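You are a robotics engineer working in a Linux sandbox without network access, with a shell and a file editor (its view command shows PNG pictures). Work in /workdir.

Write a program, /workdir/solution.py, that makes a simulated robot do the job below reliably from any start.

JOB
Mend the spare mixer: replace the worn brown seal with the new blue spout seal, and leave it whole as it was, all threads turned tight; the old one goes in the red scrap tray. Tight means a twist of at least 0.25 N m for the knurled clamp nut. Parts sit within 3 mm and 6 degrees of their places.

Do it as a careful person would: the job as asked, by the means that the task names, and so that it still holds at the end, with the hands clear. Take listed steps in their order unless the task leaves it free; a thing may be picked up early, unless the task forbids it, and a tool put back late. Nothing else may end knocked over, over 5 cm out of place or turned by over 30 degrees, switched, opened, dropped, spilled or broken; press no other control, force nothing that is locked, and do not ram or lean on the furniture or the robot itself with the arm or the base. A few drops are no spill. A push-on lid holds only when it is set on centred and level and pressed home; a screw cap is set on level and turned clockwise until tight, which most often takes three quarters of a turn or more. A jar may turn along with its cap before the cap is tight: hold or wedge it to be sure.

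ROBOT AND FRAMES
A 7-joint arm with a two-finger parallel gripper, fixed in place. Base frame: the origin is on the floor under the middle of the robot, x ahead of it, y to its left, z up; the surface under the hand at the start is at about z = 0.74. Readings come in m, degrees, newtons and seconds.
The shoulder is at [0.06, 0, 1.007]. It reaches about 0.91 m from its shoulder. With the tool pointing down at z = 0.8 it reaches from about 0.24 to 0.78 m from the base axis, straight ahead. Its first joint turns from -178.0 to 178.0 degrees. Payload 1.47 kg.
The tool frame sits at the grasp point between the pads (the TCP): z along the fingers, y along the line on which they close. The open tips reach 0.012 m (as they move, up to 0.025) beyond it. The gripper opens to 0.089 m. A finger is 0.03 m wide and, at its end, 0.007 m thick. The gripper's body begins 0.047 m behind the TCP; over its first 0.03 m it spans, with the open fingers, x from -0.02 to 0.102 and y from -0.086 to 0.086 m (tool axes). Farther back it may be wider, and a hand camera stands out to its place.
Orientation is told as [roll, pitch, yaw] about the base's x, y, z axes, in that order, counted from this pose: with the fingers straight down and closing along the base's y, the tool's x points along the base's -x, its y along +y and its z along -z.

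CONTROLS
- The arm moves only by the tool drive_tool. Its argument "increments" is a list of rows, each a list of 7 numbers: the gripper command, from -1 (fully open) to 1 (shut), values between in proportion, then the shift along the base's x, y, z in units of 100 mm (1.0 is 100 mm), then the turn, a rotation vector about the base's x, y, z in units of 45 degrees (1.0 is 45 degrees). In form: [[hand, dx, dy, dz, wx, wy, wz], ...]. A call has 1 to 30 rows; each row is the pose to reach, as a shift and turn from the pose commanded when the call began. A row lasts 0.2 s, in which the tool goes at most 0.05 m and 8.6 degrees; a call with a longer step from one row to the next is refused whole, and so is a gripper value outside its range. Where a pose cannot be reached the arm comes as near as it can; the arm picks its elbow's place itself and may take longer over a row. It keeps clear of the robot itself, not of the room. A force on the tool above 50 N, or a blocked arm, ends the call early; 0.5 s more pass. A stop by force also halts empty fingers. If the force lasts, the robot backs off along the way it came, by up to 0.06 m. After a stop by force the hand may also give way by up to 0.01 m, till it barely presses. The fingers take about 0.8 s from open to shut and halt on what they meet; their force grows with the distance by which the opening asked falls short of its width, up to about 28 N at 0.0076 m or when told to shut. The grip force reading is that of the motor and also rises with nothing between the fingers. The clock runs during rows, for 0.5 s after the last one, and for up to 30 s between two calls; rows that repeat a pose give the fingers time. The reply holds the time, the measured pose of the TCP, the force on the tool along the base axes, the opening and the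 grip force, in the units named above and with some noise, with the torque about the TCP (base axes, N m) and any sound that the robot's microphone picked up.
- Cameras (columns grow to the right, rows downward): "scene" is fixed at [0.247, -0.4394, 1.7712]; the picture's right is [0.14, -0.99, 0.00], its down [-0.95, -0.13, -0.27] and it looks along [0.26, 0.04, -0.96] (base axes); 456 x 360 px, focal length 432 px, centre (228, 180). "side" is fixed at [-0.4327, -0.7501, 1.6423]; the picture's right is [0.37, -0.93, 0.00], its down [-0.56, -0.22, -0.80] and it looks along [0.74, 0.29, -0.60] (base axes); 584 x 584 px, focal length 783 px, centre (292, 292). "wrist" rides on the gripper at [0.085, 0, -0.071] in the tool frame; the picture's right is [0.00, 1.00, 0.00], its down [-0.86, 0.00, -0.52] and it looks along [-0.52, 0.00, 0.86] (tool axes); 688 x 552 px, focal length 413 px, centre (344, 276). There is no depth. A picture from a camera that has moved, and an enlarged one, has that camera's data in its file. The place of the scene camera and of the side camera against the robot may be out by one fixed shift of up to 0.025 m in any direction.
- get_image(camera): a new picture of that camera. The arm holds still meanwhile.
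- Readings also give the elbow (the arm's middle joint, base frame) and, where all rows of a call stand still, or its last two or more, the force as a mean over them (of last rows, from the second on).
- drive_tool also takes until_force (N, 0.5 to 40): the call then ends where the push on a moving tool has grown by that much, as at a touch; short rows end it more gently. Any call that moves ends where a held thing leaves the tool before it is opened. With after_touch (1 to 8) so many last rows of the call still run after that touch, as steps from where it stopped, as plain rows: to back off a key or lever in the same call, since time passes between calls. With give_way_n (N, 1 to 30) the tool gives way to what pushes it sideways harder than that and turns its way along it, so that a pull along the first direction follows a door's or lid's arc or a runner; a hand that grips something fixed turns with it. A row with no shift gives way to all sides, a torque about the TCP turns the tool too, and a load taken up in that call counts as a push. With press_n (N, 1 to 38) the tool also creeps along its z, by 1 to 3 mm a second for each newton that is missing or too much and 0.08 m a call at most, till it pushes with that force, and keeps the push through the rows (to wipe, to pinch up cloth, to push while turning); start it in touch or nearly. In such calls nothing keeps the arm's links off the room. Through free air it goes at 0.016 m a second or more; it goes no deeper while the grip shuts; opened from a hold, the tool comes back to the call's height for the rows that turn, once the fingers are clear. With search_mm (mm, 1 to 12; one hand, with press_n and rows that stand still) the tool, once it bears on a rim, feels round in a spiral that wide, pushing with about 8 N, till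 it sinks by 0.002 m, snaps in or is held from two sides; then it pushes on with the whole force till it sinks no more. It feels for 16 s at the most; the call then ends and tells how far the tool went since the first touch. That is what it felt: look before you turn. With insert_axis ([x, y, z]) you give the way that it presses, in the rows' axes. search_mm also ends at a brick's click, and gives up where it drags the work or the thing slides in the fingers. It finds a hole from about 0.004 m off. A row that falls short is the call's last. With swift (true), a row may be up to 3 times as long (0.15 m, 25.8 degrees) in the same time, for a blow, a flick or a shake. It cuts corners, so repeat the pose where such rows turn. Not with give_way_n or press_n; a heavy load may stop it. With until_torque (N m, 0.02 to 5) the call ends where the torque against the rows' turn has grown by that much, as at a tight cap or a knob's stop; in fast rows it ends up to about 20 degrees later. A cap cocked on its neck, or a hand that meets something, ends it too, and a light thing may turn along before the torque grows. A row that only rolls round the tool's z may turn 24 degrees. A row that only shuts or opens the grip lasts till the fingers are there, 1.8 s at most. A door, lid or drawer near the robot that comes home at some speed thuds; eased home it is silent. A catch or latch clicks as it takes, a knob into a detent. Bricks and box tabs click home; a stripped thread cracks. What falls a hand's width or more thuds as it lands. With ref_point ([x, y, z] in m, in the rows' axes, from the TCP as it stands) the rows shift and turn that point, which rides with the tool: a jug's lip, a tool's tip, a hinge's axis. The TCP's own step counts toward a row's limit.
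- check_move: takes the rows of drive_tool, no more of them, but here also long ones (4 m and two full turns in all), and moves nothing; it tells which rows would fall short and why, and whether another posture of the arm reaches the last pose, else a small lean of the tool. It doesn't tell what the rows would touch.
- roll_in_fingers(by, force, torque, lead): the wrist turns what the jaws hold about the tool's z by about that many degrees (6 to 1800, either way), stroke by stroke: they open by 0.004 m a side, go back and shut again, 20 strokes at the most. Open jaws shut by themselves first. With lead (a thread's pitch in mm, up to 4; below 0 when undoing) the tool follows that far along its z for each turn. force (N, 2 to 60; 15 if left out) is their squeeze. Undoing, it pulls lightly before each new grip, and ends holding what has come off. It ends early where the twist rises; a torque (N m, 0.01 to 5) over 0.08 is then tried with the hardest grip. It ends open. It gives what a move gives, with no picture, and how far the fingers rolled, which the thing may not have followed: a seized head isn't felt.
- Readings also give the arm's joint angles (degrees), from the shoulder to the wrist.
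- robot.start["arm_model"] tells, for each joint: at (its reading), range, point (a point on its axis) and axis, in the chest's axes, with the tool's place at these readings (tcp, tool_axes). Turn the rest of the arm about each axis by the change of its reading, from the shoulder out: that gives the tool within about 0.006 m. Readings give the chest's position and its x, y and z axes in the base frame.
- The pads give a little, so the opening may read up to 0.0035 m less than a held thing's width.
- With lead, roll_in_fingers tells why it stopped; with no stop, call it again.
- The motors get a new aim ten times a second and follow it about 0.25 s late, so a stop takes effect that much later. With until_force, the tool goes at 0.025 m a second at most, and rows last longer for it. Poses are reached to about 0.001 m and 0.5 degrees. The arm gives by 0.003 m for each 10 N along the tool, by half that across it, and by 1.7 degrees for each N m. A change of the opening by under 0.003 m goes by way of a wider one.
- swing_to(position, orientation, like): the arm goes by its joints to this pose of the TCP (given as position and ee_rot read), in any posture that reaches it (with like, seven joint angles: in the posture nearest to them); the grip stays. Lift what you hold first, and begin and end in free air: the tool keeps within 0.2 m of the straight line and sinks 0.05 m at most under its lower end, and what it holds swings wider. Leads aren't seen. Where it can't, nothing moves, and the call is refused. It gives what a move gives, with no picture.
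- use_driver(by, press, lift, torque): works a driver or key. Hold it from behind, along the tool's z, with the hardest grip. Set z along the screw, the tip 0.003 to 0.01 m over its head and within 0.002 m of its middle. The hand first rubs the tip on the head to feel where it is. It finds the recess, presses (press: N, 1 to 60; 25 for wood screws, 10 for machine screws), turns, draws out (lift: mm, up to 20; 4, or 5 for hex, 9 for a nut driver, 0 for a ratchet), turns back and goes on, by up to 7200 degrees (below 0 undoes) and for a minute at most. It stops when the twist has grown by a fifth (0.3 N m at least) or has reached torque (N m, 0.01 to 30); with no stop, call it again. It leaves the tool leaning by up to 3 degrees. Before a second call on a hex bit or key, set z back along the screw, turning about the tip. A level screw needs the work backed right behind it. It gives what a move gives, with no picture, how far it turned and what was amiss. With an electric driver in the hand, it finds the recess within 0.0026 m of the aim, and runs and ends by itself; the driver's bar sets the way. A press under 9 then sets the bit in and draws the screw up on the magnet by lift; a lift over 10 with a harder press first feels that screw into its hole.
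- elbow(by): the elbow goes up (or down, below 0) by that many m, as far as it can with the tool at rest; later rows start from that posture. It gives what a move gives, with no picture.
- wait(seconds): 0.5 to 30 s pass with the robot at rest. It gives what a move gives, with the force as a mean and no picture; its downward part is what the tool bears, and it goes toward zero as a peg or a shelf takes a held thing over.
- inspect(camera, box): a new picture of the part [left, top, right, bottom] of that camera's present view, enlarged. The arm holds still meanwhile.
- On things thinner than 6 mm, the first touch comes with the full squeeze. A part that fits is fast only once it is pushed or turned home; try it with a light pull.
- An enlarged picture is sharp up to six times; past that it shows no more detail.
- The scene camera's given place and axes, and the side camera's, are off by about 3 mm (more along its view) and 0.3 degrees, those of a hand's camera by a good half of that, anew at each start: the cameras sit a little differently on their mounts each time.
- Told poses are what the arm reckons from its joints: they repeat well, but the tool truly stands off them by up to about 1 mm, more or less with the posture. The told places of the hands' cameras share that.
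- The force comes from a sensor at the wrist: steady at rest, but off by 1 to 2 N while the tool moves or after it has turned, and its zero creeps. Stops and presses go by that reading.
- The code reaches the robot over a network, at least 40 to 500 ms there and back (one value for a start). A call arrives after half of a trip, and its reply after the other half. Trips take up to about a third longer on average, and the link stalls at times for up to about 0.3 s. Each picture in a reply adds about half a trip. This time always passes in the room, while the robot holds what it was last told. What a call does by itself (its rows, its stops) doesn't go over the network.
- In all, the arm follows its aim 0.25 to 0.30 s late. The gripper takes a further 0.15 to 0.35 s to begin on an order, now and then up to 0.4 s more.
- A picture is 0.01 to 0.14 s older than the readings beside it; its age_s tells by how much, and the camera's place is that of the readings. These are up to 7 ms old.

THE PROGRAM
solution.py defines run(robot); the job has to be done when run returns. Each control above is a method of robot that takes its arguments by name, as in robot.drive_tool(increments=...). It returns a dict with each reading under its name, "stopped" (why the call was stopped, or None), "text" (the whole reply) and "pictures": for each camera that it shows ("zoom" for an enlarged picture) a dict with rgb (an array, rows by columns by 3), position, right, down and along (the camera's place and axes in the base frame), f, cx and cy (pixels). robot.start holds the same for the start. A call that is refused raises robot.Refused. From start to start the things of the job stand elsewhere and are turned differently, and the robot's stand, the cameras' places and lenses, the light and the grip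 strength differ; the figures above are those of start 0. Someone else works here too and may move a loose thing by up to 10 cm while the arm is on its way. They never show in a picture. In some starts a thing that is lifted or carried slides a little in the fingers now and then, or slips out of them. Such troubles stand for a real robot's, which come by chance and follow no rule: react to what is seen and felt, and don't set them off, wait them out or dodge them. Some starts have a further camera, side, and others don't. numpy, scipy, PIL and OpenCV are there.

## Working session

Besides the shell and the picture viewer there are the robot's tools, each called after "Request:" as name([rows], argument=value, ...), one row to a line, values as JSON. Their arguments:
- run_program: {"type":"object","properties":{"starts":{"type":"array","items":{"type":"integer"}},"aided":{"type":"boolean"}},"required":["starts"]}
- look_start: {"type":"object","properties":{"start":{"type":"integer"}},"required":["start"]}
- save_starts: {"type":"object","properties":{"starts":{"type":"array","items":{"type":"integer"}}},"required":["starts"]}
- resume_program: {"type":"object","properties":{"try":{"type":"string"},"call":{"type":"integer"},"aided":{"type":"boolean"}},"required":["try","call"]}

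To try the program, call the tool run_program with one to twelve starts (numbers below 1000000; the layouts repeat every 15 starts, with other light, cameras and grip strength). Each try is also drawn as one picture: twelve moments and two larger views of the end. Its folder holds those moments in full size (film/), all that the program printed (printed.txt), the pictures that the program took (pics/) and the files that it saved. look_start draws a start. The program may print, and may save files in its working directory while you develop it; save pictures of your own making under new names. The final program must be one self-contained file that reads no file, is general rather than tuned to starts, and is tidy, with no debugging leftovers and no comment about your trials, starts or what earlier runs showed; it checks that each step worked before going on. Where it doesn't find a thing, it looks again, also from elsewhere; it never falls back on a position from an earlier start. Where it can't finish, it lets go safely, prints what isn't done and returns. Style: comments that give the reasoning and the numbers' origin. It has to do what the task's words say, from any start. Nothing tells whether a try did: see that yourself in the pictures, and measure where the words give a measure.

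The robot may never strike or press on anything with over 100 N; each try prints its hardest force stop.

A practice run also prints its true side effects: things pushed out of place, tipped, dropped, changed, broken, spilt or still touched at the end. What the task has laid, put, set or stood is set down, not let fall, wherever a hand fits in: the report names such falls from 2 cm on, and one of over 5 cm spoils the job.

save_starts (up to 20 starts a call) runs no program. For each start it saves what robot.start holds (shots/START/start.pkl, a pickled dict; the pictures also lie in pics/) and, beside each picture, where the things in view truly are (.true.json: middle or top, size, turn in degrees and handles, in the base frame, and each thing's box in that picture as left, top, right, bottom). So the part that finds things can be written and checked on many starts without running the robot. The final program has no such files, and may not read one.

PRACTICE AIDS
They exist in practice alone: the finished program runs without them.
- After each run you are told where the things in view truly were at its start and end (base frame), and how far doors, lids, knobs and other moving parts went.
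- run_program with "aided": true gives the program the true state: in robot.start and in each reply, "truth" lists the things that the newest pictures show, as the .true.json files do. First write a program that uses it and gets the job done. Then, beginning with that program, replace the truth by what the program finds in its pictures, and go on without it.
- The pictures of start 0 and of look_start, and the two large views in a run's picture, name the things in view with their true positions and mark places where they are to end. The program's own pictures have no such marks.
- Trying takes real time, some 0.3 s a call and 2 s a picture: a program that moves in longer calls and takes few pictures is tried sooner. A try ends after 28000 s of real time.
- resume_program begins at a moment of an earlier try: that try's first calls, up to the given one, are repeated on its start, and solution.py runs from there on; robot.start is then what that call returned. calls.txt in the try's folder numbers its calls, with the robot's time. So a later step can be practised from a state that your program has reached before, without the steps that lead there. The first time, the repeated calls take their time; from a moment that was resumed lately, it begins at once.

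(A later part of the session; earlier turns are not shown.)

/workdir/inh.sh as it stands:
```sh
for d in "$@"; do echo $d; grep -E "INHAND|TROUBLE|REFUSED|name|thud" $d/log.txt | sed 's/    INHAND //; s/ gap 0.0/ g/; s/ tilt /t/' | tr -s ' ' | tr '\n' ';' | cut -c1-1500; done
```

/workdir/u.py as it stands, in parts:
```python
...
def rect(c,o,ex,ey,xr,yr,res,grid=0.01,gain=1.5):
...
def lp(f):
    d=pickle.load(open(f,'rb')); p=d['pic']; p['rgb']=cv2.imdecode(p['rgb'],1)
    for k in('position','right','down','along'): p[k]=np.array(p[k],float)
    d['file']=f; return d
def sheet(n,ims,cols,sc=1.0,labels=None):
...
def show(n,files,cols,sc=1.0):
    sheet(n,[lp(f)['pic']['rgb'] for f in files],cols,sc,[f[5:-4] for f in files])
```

```bash
cd /workdir; sh inh.sh runs/015_start13 | cut -c1-600; python3 - <<'E'
from u import *
ims=[]
Z=dict(handle=0.915,dome=0.89,nut=0.884,ring=0.872,spout=0.857,old=0.83)
for t,z in Z.items():
    c=lp(glob.glob(f'runs/015_start13/p*zside_{t}.pkl')[0])['pic']
    ims.append(rect(c,[0.67,0.07,0],[-1,0,0],[0,0,1],(-0.031,0.031),(z-0.028,z+0.022),0.0001,0.005,1.1))
sheet('a.png',ims,3)
E
```

```text
runs/015_start13
held_handle [-32.9 0.3 10.5]t0 g4;low_handle [-32.7 -0.1 9.9]t0 g4;held_dome [-0. -0. 13.7]t0 g549;low_dome [-0.2 0.2 12.7]t0 g549;held_nut [ 0.6 0.2 14.6]t0 g473;low_nut [ 0.3 -0. 14.5]t0 g473;held_ring [-0.4 0.2 20.4]t2 g489;low_ring [-1. -0.3 20.7]t2 g489;held_spout [-22.4 0.1 18.2]t4 g208;low_spout [-23.1 -0.1 18.5]t13 g208;
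```

View /workdir/pics/a.png

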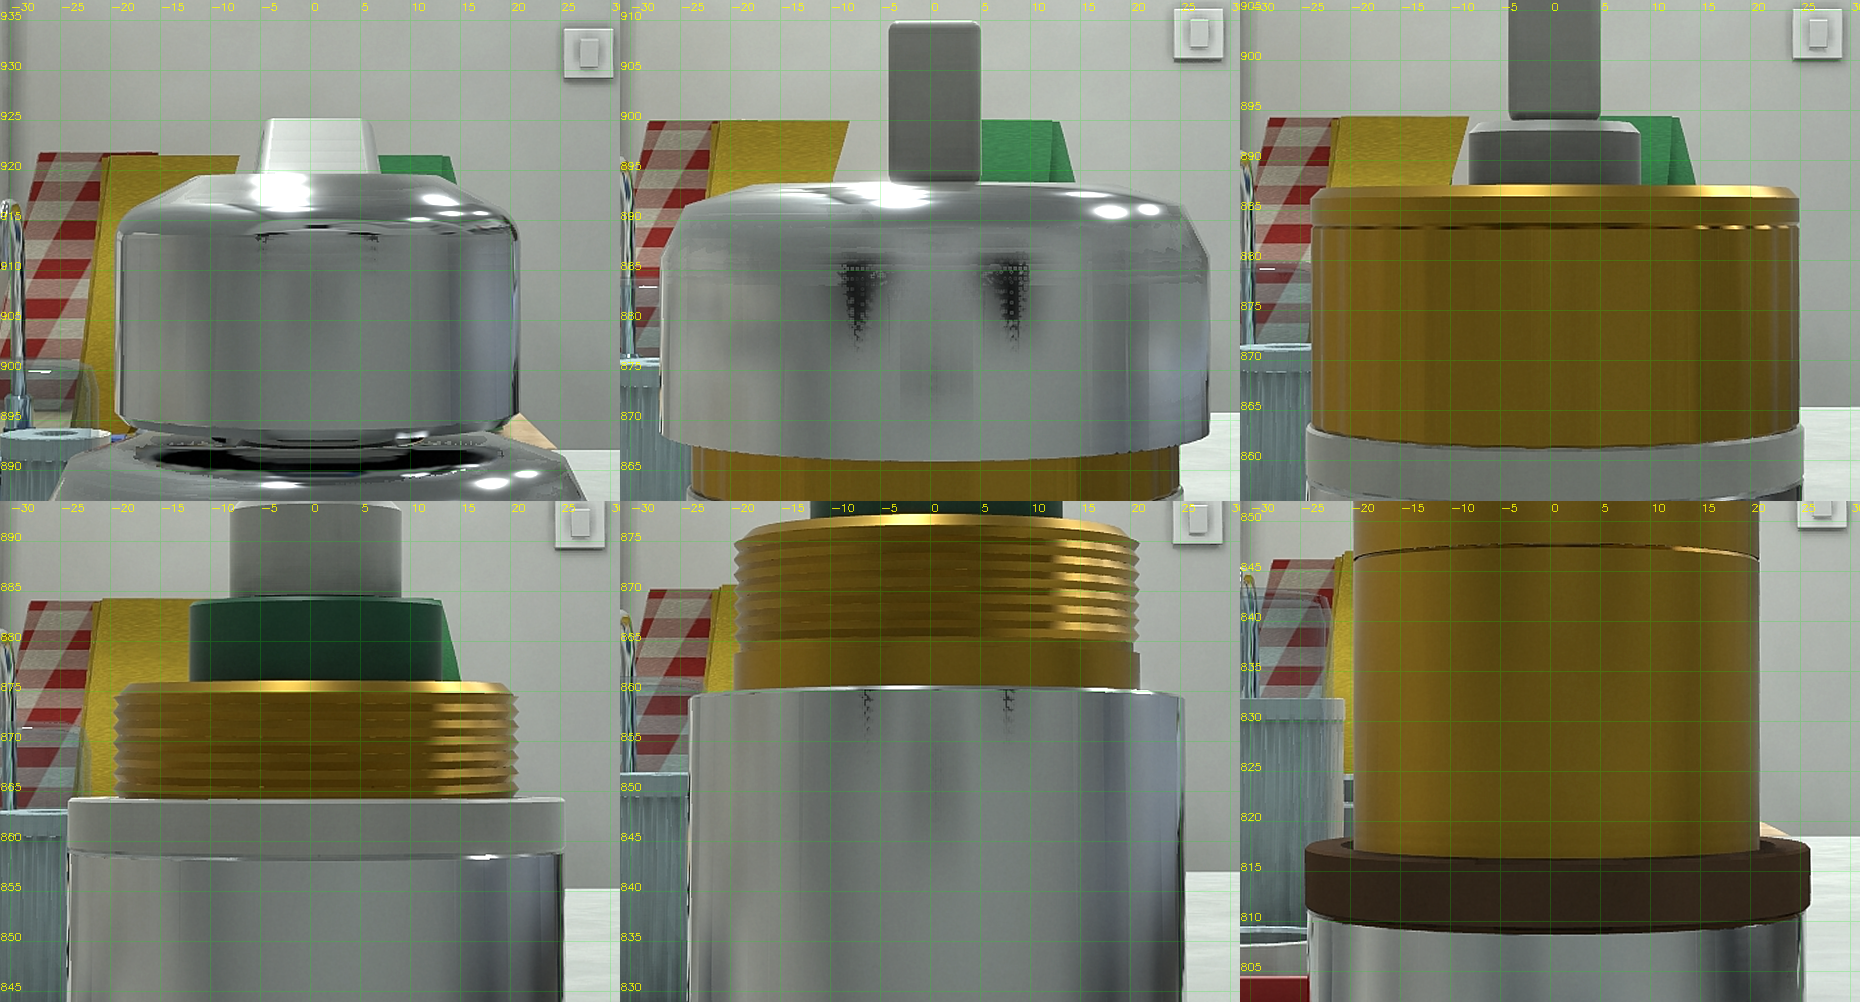

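```bash
cd /workdir && ls && ls src runs && cat src/10_arm.py
```

```text
base.py
inh.sh
mont.py
pics
runs
shots
solution.py
src
start0
summ.py
u.py
runs:
002_start2
003_start2
004_start2
005_start2
006_start2
007_start2
008_start2
009_start2
010_start2
011_start2
013_start0
013_start1
013_start6
014_start10
014_start11
014_start12
014_start3
014_start4
014_start5
014_start7
014_start8
014_start9
015_start13

src:
10_arm.py
collect.py
collect2.py
dev.py
import cv2
import numpy as np
from scipy import ndimage
from scipy.spatial.transform import Rotation

UP = np.array([0.0, 0.0, 1.0])
OPEN = 0.089                                   # widest opening
CAMERA_IN_TOOL = np.array([0.085, 0.0, -0.071])
FINGER_HALF = 0.015                            # half a finger's width


class Trouble(Exception):
    """A step did not work; the text says how."""


def wrap(degrees):
    return (degrees + 180.0) % 360.0 - 180.0


def bearing(v):
    return float(np.degrees(np.arctan2(v[1], v[0])))


def toward(degrees):
    return np.array([np.cos(np.radians(degrees)), np.sin(np.radians(degrees)), 0.0])


def outward(p):
    """Bearing of a point from the shoulder."""
    return bearing([p[0] - 0.06, p[1]])


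def at_height(p, z):
    return np.array([p[0], p[1], z])


def tip(gap):
    """How far the fingertips reach beyond the TCP at this opening (the linkage swings them forward)."""
    return float(np.interp(gap, [0.0, 0.02, 0.04, 0.05, 0.06, 0.07, OPEN],
                           [0.025, 0.0253, 0.024, 0.0228, 0.021, 0.0187, 0.012]))


def pose(p, heading, lean=0.0, roll=0.0):
    """[x, y, z, roll, pitch, yaw]: the camera lies toward `heading`, and the fingers lean that way."""
    return np.array([p[0], p[1], p[2], roll, lean, heading + 180.0])


def turn_of(q):
    return Rotation.from_euler("xyz", q[3:], degrees=True)


def axes_of(q):
    """The tool's axes as columns."""
    return turn_of(q).as_matrix() * [-1.0, 1.0, -1.0]


def shifted(q, d):
    return np.concatenate([q[:3] + d, q[3:]])


def raised_to(q, z):
    return shifted(q, UP * (z - q[2]))


class Arm:
    """Drives the tool and keeps track of the commanded pose, from which every row counts."""

    def __init__(self, robot):
        self.robot = robot
        self.hand = -1.0
        self.note(robot.start)
        self.aim = self.at.copy()

    def note(self, reply):
        self.reply = reply
        self.at = np.array([*reply["position"], *reply["ee_rot"]], float)
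        self.force = np.array(reply.get("mean force", reply["force"]), float)
        self.moment = np.array(reply["moment"], float)
        self.gap = reply["finger_gap"]
        return reply

    @staticmethod
    def unwound(q):
        """The last joint is mid-range with the camera outward; yaws counted from there never cross its stop."""
        middle = outward(q) + 180.0
        return np.array([*q[:5], middle + wrap(q[5] - middle)])

    def drive(self, poses, **stops):
        """One call through these poses; True if it was stopped."""
        start, back = self.aim, turn_of(self.aim).inv()
        rows = [[self.hand, *((q[:3] - start[:3]) / 0.1), *((turn_of(q) * back).as_rotvec(degrees=True) / 45.0)]
                for q in poses]
        reply = self.note(self.robot.drive_tool(increments=np.array(rows).tolist(), **stops))
        self.aim = poses[-1].copy()
        if not reply["stopped"]:
            return False
        way = self.aim[:3] - start[:3]
        if "row's line" in reply["text"] and way @ way > 0:
            self.aim[:3] = start[:3] + way * ((self.at[:3] - start[:3]) @ way) / (way @ way)
        else:
            self.aim = self.at.copy()
        return True

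    def follow(self, goals, step=0.035, rest=0, **stops):
        """Straight legs through the goals, `step` metres and 8 degrees a row at most; True if stopped."""
        poses, last = [], self.unwound(self.aim)
        for goal in map(self.unwound, goals):
            way = goal - last
            n = int(max(np.linalg.norm(way[:3]) / step, np.linalg.norm(way[3:]) / 7.5)) + 1
            poses += [last + way * (i + 1) / n for i in range(n)]
            last = goal
        poses += [last] * rest
        return any(self.drive(poses[i:i + 30], **stops) for i in range(0, len(poses), 30))

    def move(self, *goals, step=0.035, rest=0):
        """A move through free air, which has to arrive."""
        if self.follow(goals, step, rest):
            raise Trouble(f"a move was stopped ({self.reply['stopped']})")
        if np.linalg.norm(self.at[:3] - goals[-1][:3]) > 0.008:
            self.aim = self.at.copy()
            raise Trouble("a pose was out of reach")

    def settle(self, goal, within=0.0003):
        """The joints stick up to 1 mm from their aim: nudge the aim till the reading is right."""
        self.move(goal, step=0.015, rest=2)
        for _ in range(6):
            error = goal[:3] - self.at[:3]
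            if np.abs(error * [1, 1, 0.6]).max() < within:
                break
            self.drive([shifted(self.aim, 0.8 * error)])

    def feel(self, way, force, step=0.003):
        """Creep along `way` till the push has grown by `force`; True at a touch."""
        return self.follow([shifted(self.aim, way)], step, until_force=force)

    def spin(self, by, step, **stops):
        """Turn about the upright tool's own axis, anticlockwise from above; True if stopped."""
        n = int(np.ceil(abs(by) / step))
        poses = [self.aim + [0, 0, 0, 0, 0, by * (i + 1) / n] for i in range(n)]
        return any(self.drive(poses[i:i + 30], **stops) for i in range(0, n, 30))

    def set_gap(self, gap):
        """The opening for the rows to come."""
        self.hand = float(np.clip(1.0 - 2.0 * gap / OPEN, -1.0, 1.0))

    def grip(self, gap):
        self.set_gap(gap)
        self.drive([self.aim] * 3)

    def weigh(self):
        """Mean force on the tool at rest."""
        self.drive([self.aim] * 4)
        return self.force

    def swing(self, goal):
        """Go by the joints into the plain posture: elbow up, in the vertical plane through the goal."""
        side = outward(goal)
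        like = [side, 20.0, 0.0, 90.0, 0.0, 70.0 - goal[4], wrap(side + 180.0 - goal[5])]
        self.note(self.robot.swing_to(position=goal[:3].tolist(), orientation=wrap(goal[3:]).tolist(),
                                      like=[float(x) for x in like]))
        self.aim = goal.copy()
```

```bash
cd /workdir && cat src/dev.py && cat src/collect2.py && cat u.py && cat inh.sh
```

```text
import pickle, time as _time, os
class Spy:
    """dev only: logs calls, saves pictures with truth"""
    def __init__(s,robot):
        s._r=robot; s.start=robot.start; s.Refused=robot.Refused; s.n=0; s.tag=''; s.last=robot.start; s.log=open('log.txt','w'); s.T={}
        s.upd(robot.start)
    def upd(s,r):
        for t in r.get('truth',[]) or []: s.T[t['name']]=t
    def say(s,*a):
        s.log.write('    '+' '.join(str(x) for x in a)+'\n'); s.log.flush()
    def __getattr__(s,name):
        f=getattr(s._r,name)
        def call(**kw):
            import sys
            fr=sys._getframe(1); st=[]
            while fr and len(st)<7: st.append(fr.f_code.co_name); fr=fr.f_back
            st=[x for x in st if x not in('drive','follow','<genexpr>','run','<module>','_run_code','_run_module_as_main','<lambda>')][:3]
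            try: r=f(**kw)
            except s.Refused as e:
                s.say('REFUSED',name,e); raise
            s.n+=1; s.upd(r)
            if 'position' in r: s.last=r
            if name in('get_image','inspect'):
                for k,p in r['pictures'].items():
                    p=dict(p); p['rgb']=cv2.imencode('.png',p['rgb'])[1]
                    pickle.dump(dict(tag=s.tag,cam=kw['camera'],pic=p,at=[*s.last['position'],*s.last['ee_rot']],gap=s.last['finger_gap'],truth=r.get('truth'),T=dict(s.T)),open(f'p{s.n:03d}_{s.tag}.pkl','wb'))
                s.log.write(f'{s.n} {name} {s.tag}\n')
            elif 'position' in r:
                known=('time','position','ee_rot','force','moment','finger_gap','finger_force','joint angles','elbow','joints allow','chest','mean force')
                extra=[l.replace("the force on the tool changed by as much as was asked; the commanded pose now lies on the row's line, as far along as the tool got",'touch') for l in r['text'].split('\n') if not l.startswith(known)]
                s.log.write(f"{s.n} {'<'.join(st)} t{r['time']} {r['position']} {r['ee_rot']} F{r.get('mean force',r['force'])} M{r['moment']} g{r['finger_gap']}/{r['finger_force']} J3={r['joint angles'][2]} {extra or ''}\n".replace(', ',','))
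            else: s.log.write(f"{s.n} {name} {r['text']!r}\n")
            s.log.flush()
            return r
        return call
def run(robot):
    robot=Spy(robot); a=Arm(robot)
    def pic(tag):
        robot.tag=tag; return robot.get_image(camera='wrist')
    def inhand(name,tag):
        pic(tag); t=robot.T[name]
        o=axes_of(a.at).T@(np.array(t['centre'])-a.at[:3])
        robot.say('INHAND',tag,np.round(o*1000,1),'tilt',t['tilt'],'gap',a.gap)
    d=robot.T['dome cover']; M=at_height(d['centre'],0); H=d['yaw']+90; az=outward(M)
    U=-toward(H); V=toward(H-90)
    a.swing(pose(at_height(M-0.08*toward(az),1.12),az,35)); a.weigh(); pic('over')
    a.move(pose(M+UP*0.98,az,30),rest=2); pic('top')
    for h in (H-180,H-90,H):
        a.move(pose(M+UP*0.96,h),rest=2); pic('mixer')
    a.move(pose(M-0.2*V+UP*0.9,H),rest=2); pic('fingers')
    a.move(pose(M-0.2*V+UP*0.97,H))
    def campose(C,h,lean):
        q=pose(C,h,lean); return shifted(q,-axes_of(q)@CAMERA_IN_TOOL)
    def zoom(tag,P,half):
        k=pic('x')['pictures']['wrist']; v=np.array(P)-k['position']; z=v@k['along']
        u=k['cx']+k['f']*(v@k['right'])/z; w=k['cy']+k['f']*(v@k['down'])/z; h=k['f']*half/z
        robot.tag=tag; robot.inspect(camera='wrist',box=[int(u-h),int(w-h),int(u+h),int(w+h)])
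    def study(tag,z):
        a.set_gap(OPEN)
        a.move(raised_to(a.aim,0.98),campose(M+UP*1.08,az,31),rest=2); zoom('ztop_'+tag,M+UP*z,0.035)
        a.move(pose(M+UP*1.0-0.1*U,H),campose(M-0.2*U+UP*z,H,-50),rest=2); zoom('zside_'+tag,M+UP*z,0.035)
        a.move(pose(M+UP*1.0-0.1*U,H))
    def take(name,tag,z,w,u,v,off=0,lean=0):
        study(tag,dict(handle=0.915,dome=0.89,nut=0.884,ring=0.872,spout=0.857)[tag]); G=M+off*U; a.set_gap(w+0.018)
        a.move(raised_to(a.aim,0.96),pose(G+UP*0.96,H),pose(G+UP*(z+0.03),H),rest=2); pic('on_'+tag)
        a.settle(pose(G+UP*z,H))
        if tag=='nut':
            f0=a.weigh(); a.grip(0); a.weigh()
            a.spin(45,10); 
            for k in range(6):
                a.grip(0.058); a.spin(-270,23); a.move(pose(G+UP*(z+0.0011*(k+0.5)),H-225)); a.grip(0); a.spin(270 if k<5 else 180,15)
            a.grip(0.06)
            a.move(pose(G+UP*(z+0.006),H)); a.settle(pose(G+UP*(z+0.006),H))
        a.grip(0); a.weigh()
        a.follow([shifted(a.aim,UP*0.06)],step=0.004)
        a.move(raised_to(a.aim,0.96),rest=2); inhand(name,'held_'+tag)
        P=M+u*U+v*V
        a.move(pose(P+UP*0.96,H),pose(P+UP*0.79,H,lean),rest=2); inhand(name,'low_'+tag)
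        a.feel(-UP*0.04,3); a.grip(w+0.018)
        a.set_gap(OPEN if w>0.03 else 0.07); a.move(shifted(a.aim,UP*0.05),rest=3); pic('lay_'+tag)
    try:
      for args in [('mixer handle','handle',0.921,0.04,0.12,-0.26),('dome cover','dome',0.893,0.055,0.0,-0.26),('knurled clamp nut','nut',0.889,0.048,-0.12,-0.26),('slide ring','ring',0.8808,0.049,-0.03,-0.15),('swivel spout','spout',0.855,0.021,0.17,-0.16,0.048,9)]:
        try: take(*args)
        except Trouble as e:
            robot.say('TROUBLE',args[1],e); a.weigh(); pic('lost'); robot.tag='lostscene'; robot.get_image(camera='scene'); robot.say(robot.T[args[0]])
      study('old',0.83); return
      P=M-0.2*V+0.05*U; a.set_gap(OPEN)
      a.move(raised_to(a.aim,1.0),pose(P+UP*1.05,outward(P),20),rest=2); pic('park')
      def corner(C,h): 
          q=pose(C,h,45); return shifted(q,-axes_of(q)@[-0.015,0,tip(0.05)])
      a.move(corner(M+UP*0.95,az),corner(M+UP*0.89,az),rest=2); pic('post')
      a.set_gap(0.064); a.move(corner(M+UP*0.83,az),step=0.01); a.settle(corner(M+UP*0.8095,az)); a.grip(0.044); a.weigh()
      a.follow([shifted(a.aim,UP*0.075)],step=0.004,rest=2); inhand('worn brown seal','held_old')
      T=at_height(robot.T['mixer scrap']['top'],0)
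      a.move(corner(M+UP*0.93,az),corner(T+UP*0.93,outward(T)),corner(T+UP*0.86,outward(T)),rest=2); inhand('worn brown seal','tray_old')
      a.move(corner(T+UP*0.77,outward(T))); a.feel(-UP*0.04,3); a.grip(0.06); a.move(corner(T+UP*0.86,outward(T)),rest=2); pic('lay_old')
      a.move(corner(T+UP*0.95,outward(T)),corner(M+UP*1.05,az),rest=2); pic('over2')
      S=at_height(robot.T['blue spout seal']['centre'],0); h=outward(S); a.set_gap(OPEN)
      a.move(corner(S+UP*0.95-0.05*toward(h),h),corner(S+UP*0.80,h),rest=2); pic('lay_new')
      S=np.array(robot.T['blue spout seal']['centre']); a.grip(0.064)
      a.settle(corner(S-UP*(0.006 if S[2]>0.757 else 0.002),h)); a.grip(0)
      a.move(corner(S+UP*0.03,h),rest=2); inhand('blue spout seal','low_new')
      a.move(corner(at_height(S,0.93)-0.05*toward(h),h),corner(M+UP*0.93,az),corner(M+UP*0.915,az),rest=2); inhand('blue spout seal','held_new')
    except Trouble as e: robot.say('TROUBLE',e)
import json,numpy as np,cv2
from PIL import Image
def load(p):
    c=json.load(open(p.replace('.png','.json'))); c={k:(np.array(v,float) if isinstance(v,list) else v) for k,v in c.items()}
    c['rgb']=np.array(Image.open(p).convert('RGB')); return c
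def proj(c,P):
    v=np.asarray(P)-c['position']; z=v@c['along']
    return np.stack([c['cx']+c['f']*(v@c['right'])/z,c['cy']+c['f']*(v@c['down'])/z],-1)
def rect(c,o,ex,ey,xr,yr,res,grid=0.01,gain=1.5):
    xs=np.arange(xr[0],xr[1],res); ys=np.arange(yr[1],yr[0],-res)
    X,Y=np.meshgrid(xs,ys); P=np.array(o)+X[...,None]*np.array(ex)+Y[...,None]*np.array(ey)
    uv=(proj(c,P)-0.5).astype(np.float32)
    im=cv2.remap(c['rgb'],uv[...,0],uv[...,1],cv2.INTER_CUBIC)
    im=np.clip(im*gain,0,255).astype(np.uint8)
    if grid:
        ov=im.copy()
        for x in np.arange(np.ceil(xr[0]/grid)*grid,xr[1],grid):
            i=int(round((x-xr[0])/res)); cv2.line(ov,(i,0),(i,len(ys)),(0,255,0),1); cv2.putText(im,'%d'%round(x*1000),(i+1,10),0,0.35,(255,255,0))
        for y in np.arange(np.ceil(yr[0]/grid)*grid,yr[1],grid):
            i=int(round((yr[1]-y)/res)); cv2.line(ov,(0,i),(len(xs),i),(0,255,0),1); cv2.putText(im,'%d'%round(y*1000),(0,i-1),0,0.35,(255,255,0))
        im=cv2.addWeighted(im,0.8,ov,0.2,0)
    return im
def save(n,im): Image.fromarray(im).save('pics/'+n)
import pickle,glob
def lp(f):
    d=pickle.load(open(f,'rb')); p=d['pic']; p['rgb']=cv2.imdecode(p['rgb'],1)
    for k in('position','right','down','along'): p[k]=np.array(p[k],float)
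    d['file']=f; return d
def sheet(n,ims,cols,sc=1.0,labels=None):
    ims=[cv2.resize(m,None,fx=sc,fy=sc,interpolation=cv2.INTER_AREA if sc<1 else cv2.INTER_CUBIC) if sc!=1 else m.copy() for m in ims]
    h=max(m.shape[0] for m in ims); w=max(m.shape[1] for m in ims)
    W=np.zeros((h*((len(ims)+cols-1)//cols),w*cols,3),np.uint8)
    for i,m in enumerate(ims):
        if m.ndim==2: m=np.dstack([m]*3)
        m=np.ascontiguousarray(m)
        if labels: cv2.putText(m,labels[i],(3,12),0,0.4,(255,255,0))
        W[h*(i//cols):h*(i//cols)+m.shape[0],w*(i%cols):w*(i%cols)+m.shape[1]]=m
    save(n,W)
def show(n,files,cols,sc=1.0):
    sheet(n,[lp(f)['pic']['rgb'] for f in files],cols,sc,[f[5:-4] for f in files])
for d in "$@"; do echo $d; grep -E "INHAND|TROUBLE|REFUSED|name|thud" $d/log.txt | sed 's/    INHAND //; s/ gap 0.0/ g/; s/ tilt /t/' | tr -s ' ' | tr '\n' ';' | cut -c1-1500; done
```

```bash
cd /workdir && ls runs/015_start13 runs/014_start3 && python3 -c "
from u import *
fs=sorted(glob.glob('runs/015_start13/p*ztop*.pkl'))
ims=[]
for f,z in zip(fs,[0.918,0.892,0.885,0.862,0.857,0.816]):
    d=lp(f); c=d['pic']; M=np.array(d['T']['dome cover']['centre'] if z>0.9 else M); M[2]=z
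    ims.append(rect(c,M,[1,0,0],[0,1,0],[-0.031,0.031],[-0.031,0.031],0.00012,grid=0.005,gain=1.2))
sheet('ztop.png',ims,3,1.0,[f[-16:] for f in fs])
print(d['T'])
"
```

```text
runs/014_start3:
calls.txt
film
film.png
log.txt
p003_over.pkl
p005_top.pkl
p007_mixer.pkl
p009_mixer.pkl
p011_mixer.pkl
p013_fingers.pkl
p016_on_handle.pkl
p028_held_handle.pkl
p030_low_handle.pkl
p034_lay_handle.pkl
p036_on_dome.pkl
p042_held_dome.pkl
p044_low_dome.pkl
p048_lay_dome.pkl
p050_on_nut.pkl
p097_held_nut.pkl
p099_low_nut.pkl
p103_lay_nut.pkl
p105_on_ring.pkl
p111_held_ring.pkl
p113_low_ring.pkl
p117_lay_ring.pkl
p119_on_spout.pkl
p131_held_spout.pkl
p133_low_spout.pkl
p137_lay_spout.pkl
p139_park.pkl
p141_post.pkl
p147_held_old.pkl
p149_tray_old.pkl
p154_lay_old.pkl
p156_over2.pkl
p158_lay_new.pkl
p169_low_new.pkl
p171_held_new.pkl
pics
printed.txt
solution.py

runs/015_start13:
calls.txt
film
film.png
log.txt
p003_over.pkl
p005_top.pkl
p007_mixer.pkl
p009_mixer.pkl
p011_mixer.pkl
p013_fingers.pkl
p016_x.pkl
p017_ztop_handle.pkl
p019_x.pkl
p020_zside_handle.pkl
p023_on_handle.pkl
p029_held_handle.pkl
p031_low_handle.pkl
p035_lay_handle.pkl
p037_x.pkl
p038_ztop_dome.pkl
p040_x.pkl
p041_zside_dome.pkl
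p044_on_dome.pkl
p050_held_dome.pkl
p052_low_dome.pkl
p056_lay_dome.pkl
p058_x.pkl
p059_ztop_nut.pkl
p061_x.pkl
p062_zside_nut.pkl
p065_on_nut.pkl
p109_held_nut.pkl
p111_low_nut.pkl
p115_lay_nut.pkl
p117_x.pkl
p118_ztop_ring.pkl
p120_x.pkl
p121_zside_ring.pkl
p124_on_ring.pkl
p130_held_ring.pkl
p132_low_ring.pkl
p136_lay_ring.pkl
p138_x.pkl
p139_ztop_spout.pkl
p141_x.pkl
p142_zside_spout.pkl
p145_on_spout.pkl
p157_held_spout.pkl
p159_low_spout.pkl
p163_lay_spout.pkl
p165_x.pkl
p166_ztop_old.pkl
p168_x.pkl
p169_zside_old.pkl
pics
printed.txt
solution.py
{'blue spout seal': {'name': 'blue spout seal', 'centre': [0.591, 0.275, 0.759], 'size': [0.05, 0.05, 0.006], 'yaw': -97.0, 'tilt': 0, 'foot_top_z': [0.756, 0.762]}, 'swivel spout': {'name': 'swivel spout', 'centre': [0.511, -0.12, 0.764], 'size': [0.049, 0.189, 0.064], 'yaw': 0.0, 'tilt': 10, 'foot_top_z': [0.716, 0.812]}, 'slide ring': {'name': 'slide ring', 'centre': [0.52, 0.099, 0.742], 'size': [0.049, 0.049, 0.005], 'yaw': 0.0, 'tilt': 0, 'foot_top_z': [0.74, 0.745]}, 'dome cover': {'name': 'dome cover', 'centre': [0.41, 0.07, 0.752], 'size': [0.055, 0.055, 0.024], 'yaw': 0.0, 'tilt': 0, 'foot_top_z': [0.74, 0.764]}, 'mixer handle': {'name': 'mixer handle', 'centre': [0.41, -0.083, 0.757], 'size': [0.04, 0.106, 0.034], 'yaw': 0.0, 'tilt': 0, 'foot_top_z': [0.74, 0.774]}, 'worn brown seal': {'name': 'worn brown seal', 'centre': [0.67, 0.07, 0.813], 'size': [0.05, 0.05, 0.006], 'yaw': 0.0, 'tilt': 0, 'foot_top_z': [0.81, 0.816]}, 'mixer scrap': {'name': 'mixer scrap', 'top': [0.765, -0.195, 0.744], 'size': [0.104, 0.104], 'yaw': -90.0}, 'mixer parts board': {'name': 'mixer parts board', 'centre': [0.679, 0.312, 0.762], 'size': [0.19, 0.25, 0.044], 'yaw': -97.0, 'tilt': 0, 'foot_top_z': [0.74, 0.784]}, 'mixer leaflet':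 {'name': 'mixer leaflet', 'centre': [0.981, 0.034, 0.873], 'size': [0.42, 0.193, 0.265], 'yaw': -95.0, 'tilt': 0, 'foot_top_z': [0.74, 1.005]}, 'red scrap tray': {'name': 'red scrap tray', 'centre': [0.765, -0.195, 0.751], 'size': [0.11, 0.11, 0.022], 'yaw': -90.0, 'tilt': 0, 'foot_top_z': [0.74, 0.762]}, 'mixer cartridge': {'name': 'mixer cartridge', 'centre': [0.67, 0.07, 0.876], 'size': [0.025, 0.025, 0.064], 'yaw': 0.0, 'tilt': 0, 'foot_top_z': [0.844, 0.908]}, 'knurled clamp nut': {'name': 'knurled clamp nut', 'centre': [0.41, 0.19, 0.751], 'size': [0.048, 0.048, 0.023], 'yaw': 123.0, 'tilt': 0, 'foot_top_z': [0.74, 0.763]}, 'filter housing': {'name': 'filter housing', 'centre': [0.855, -0.365, 0.805], 'size': [0.058, 0.058, 0.129], 'yaw': -90.0, 'tilt': 0, 'foot_top_z': [0.74, 0.869]}, 'orange ceramic cartridge': {'name': 'orange ceramic cartridge', 'centre': [0.675, -0.46, 0.788], 'size': [0.04, 0.04, 0.096], 'yaw': -90.0, 'tilt': 0, 'foot_top_z': [0.74, 0.836]}, 'white sediment cartridge': {'name': 'white sediment cartridge', 'centre': [0.765, -0.46, 0.788], 'size': [0.04, 0.04, 0.096], 'yaw': -90.0, 'tilt': 0, 'foot_top_z': [0.74, 0.836]}}
```

View /workdir/pics/ztop.png

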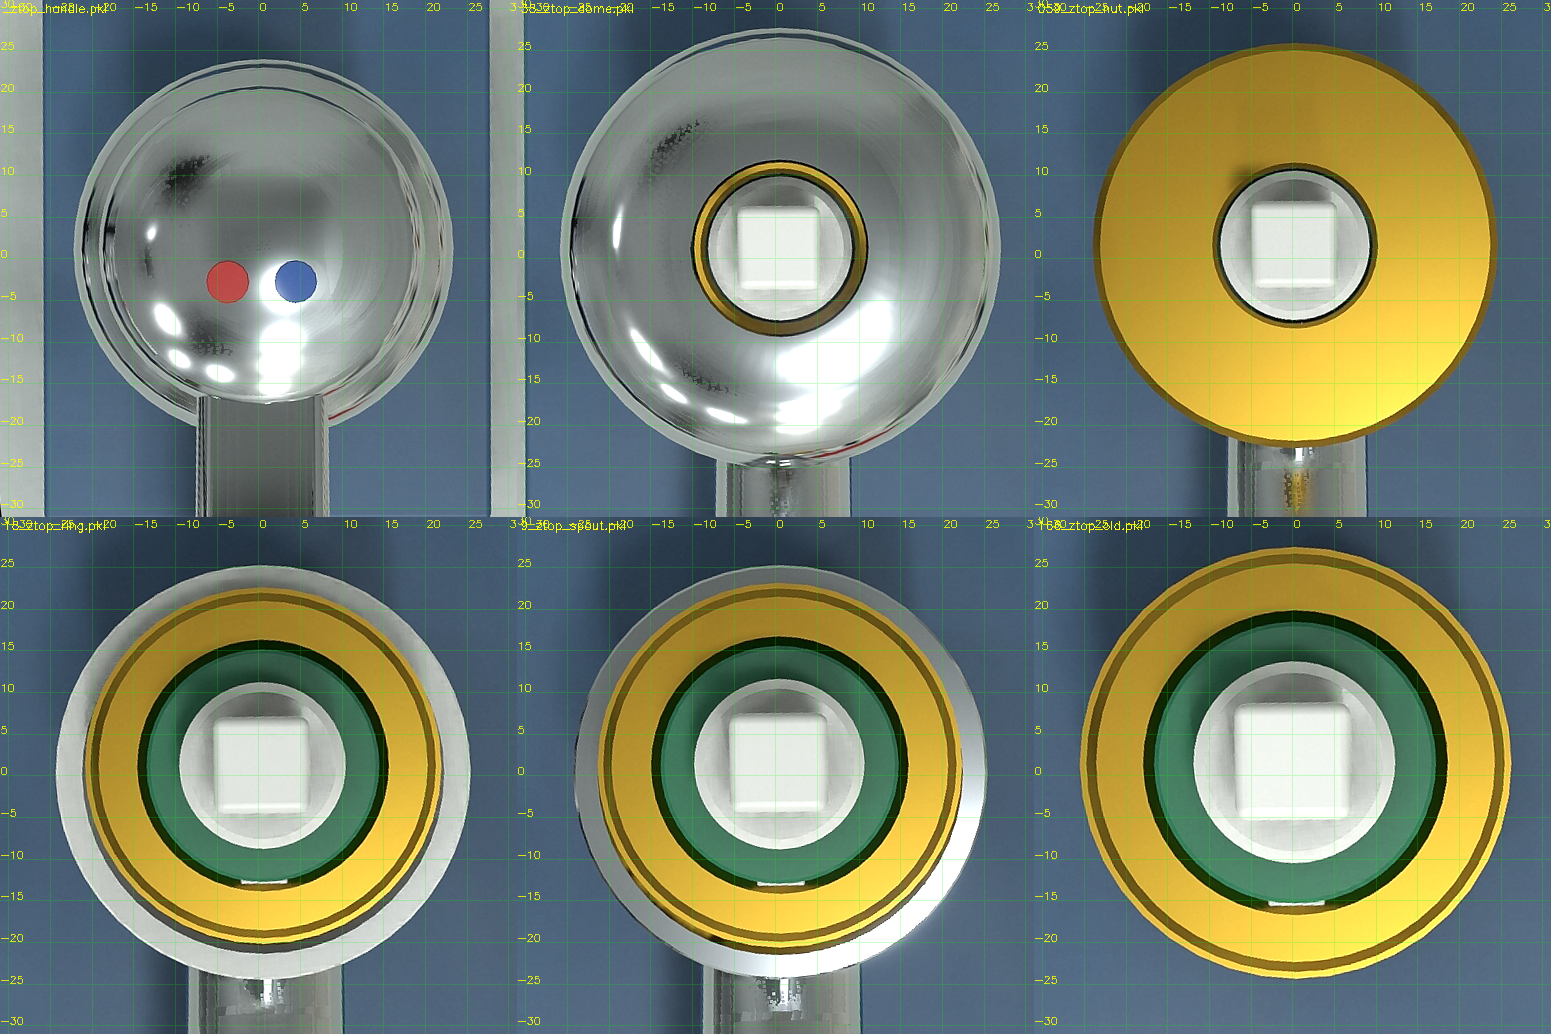

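```bash
cd /workdir && python3 -c "
from u import *
D='runs/014_start3/'
show('a.png',[glob.glob(D+'p*_'+t+'.pkl')[-1] for t in ['over','top','mixer','fingers','held_handle','held_dome','held_nut','held_ring','held_spout','park','post','held_new']],4,0.7)
"
```

```text
(no output)
```

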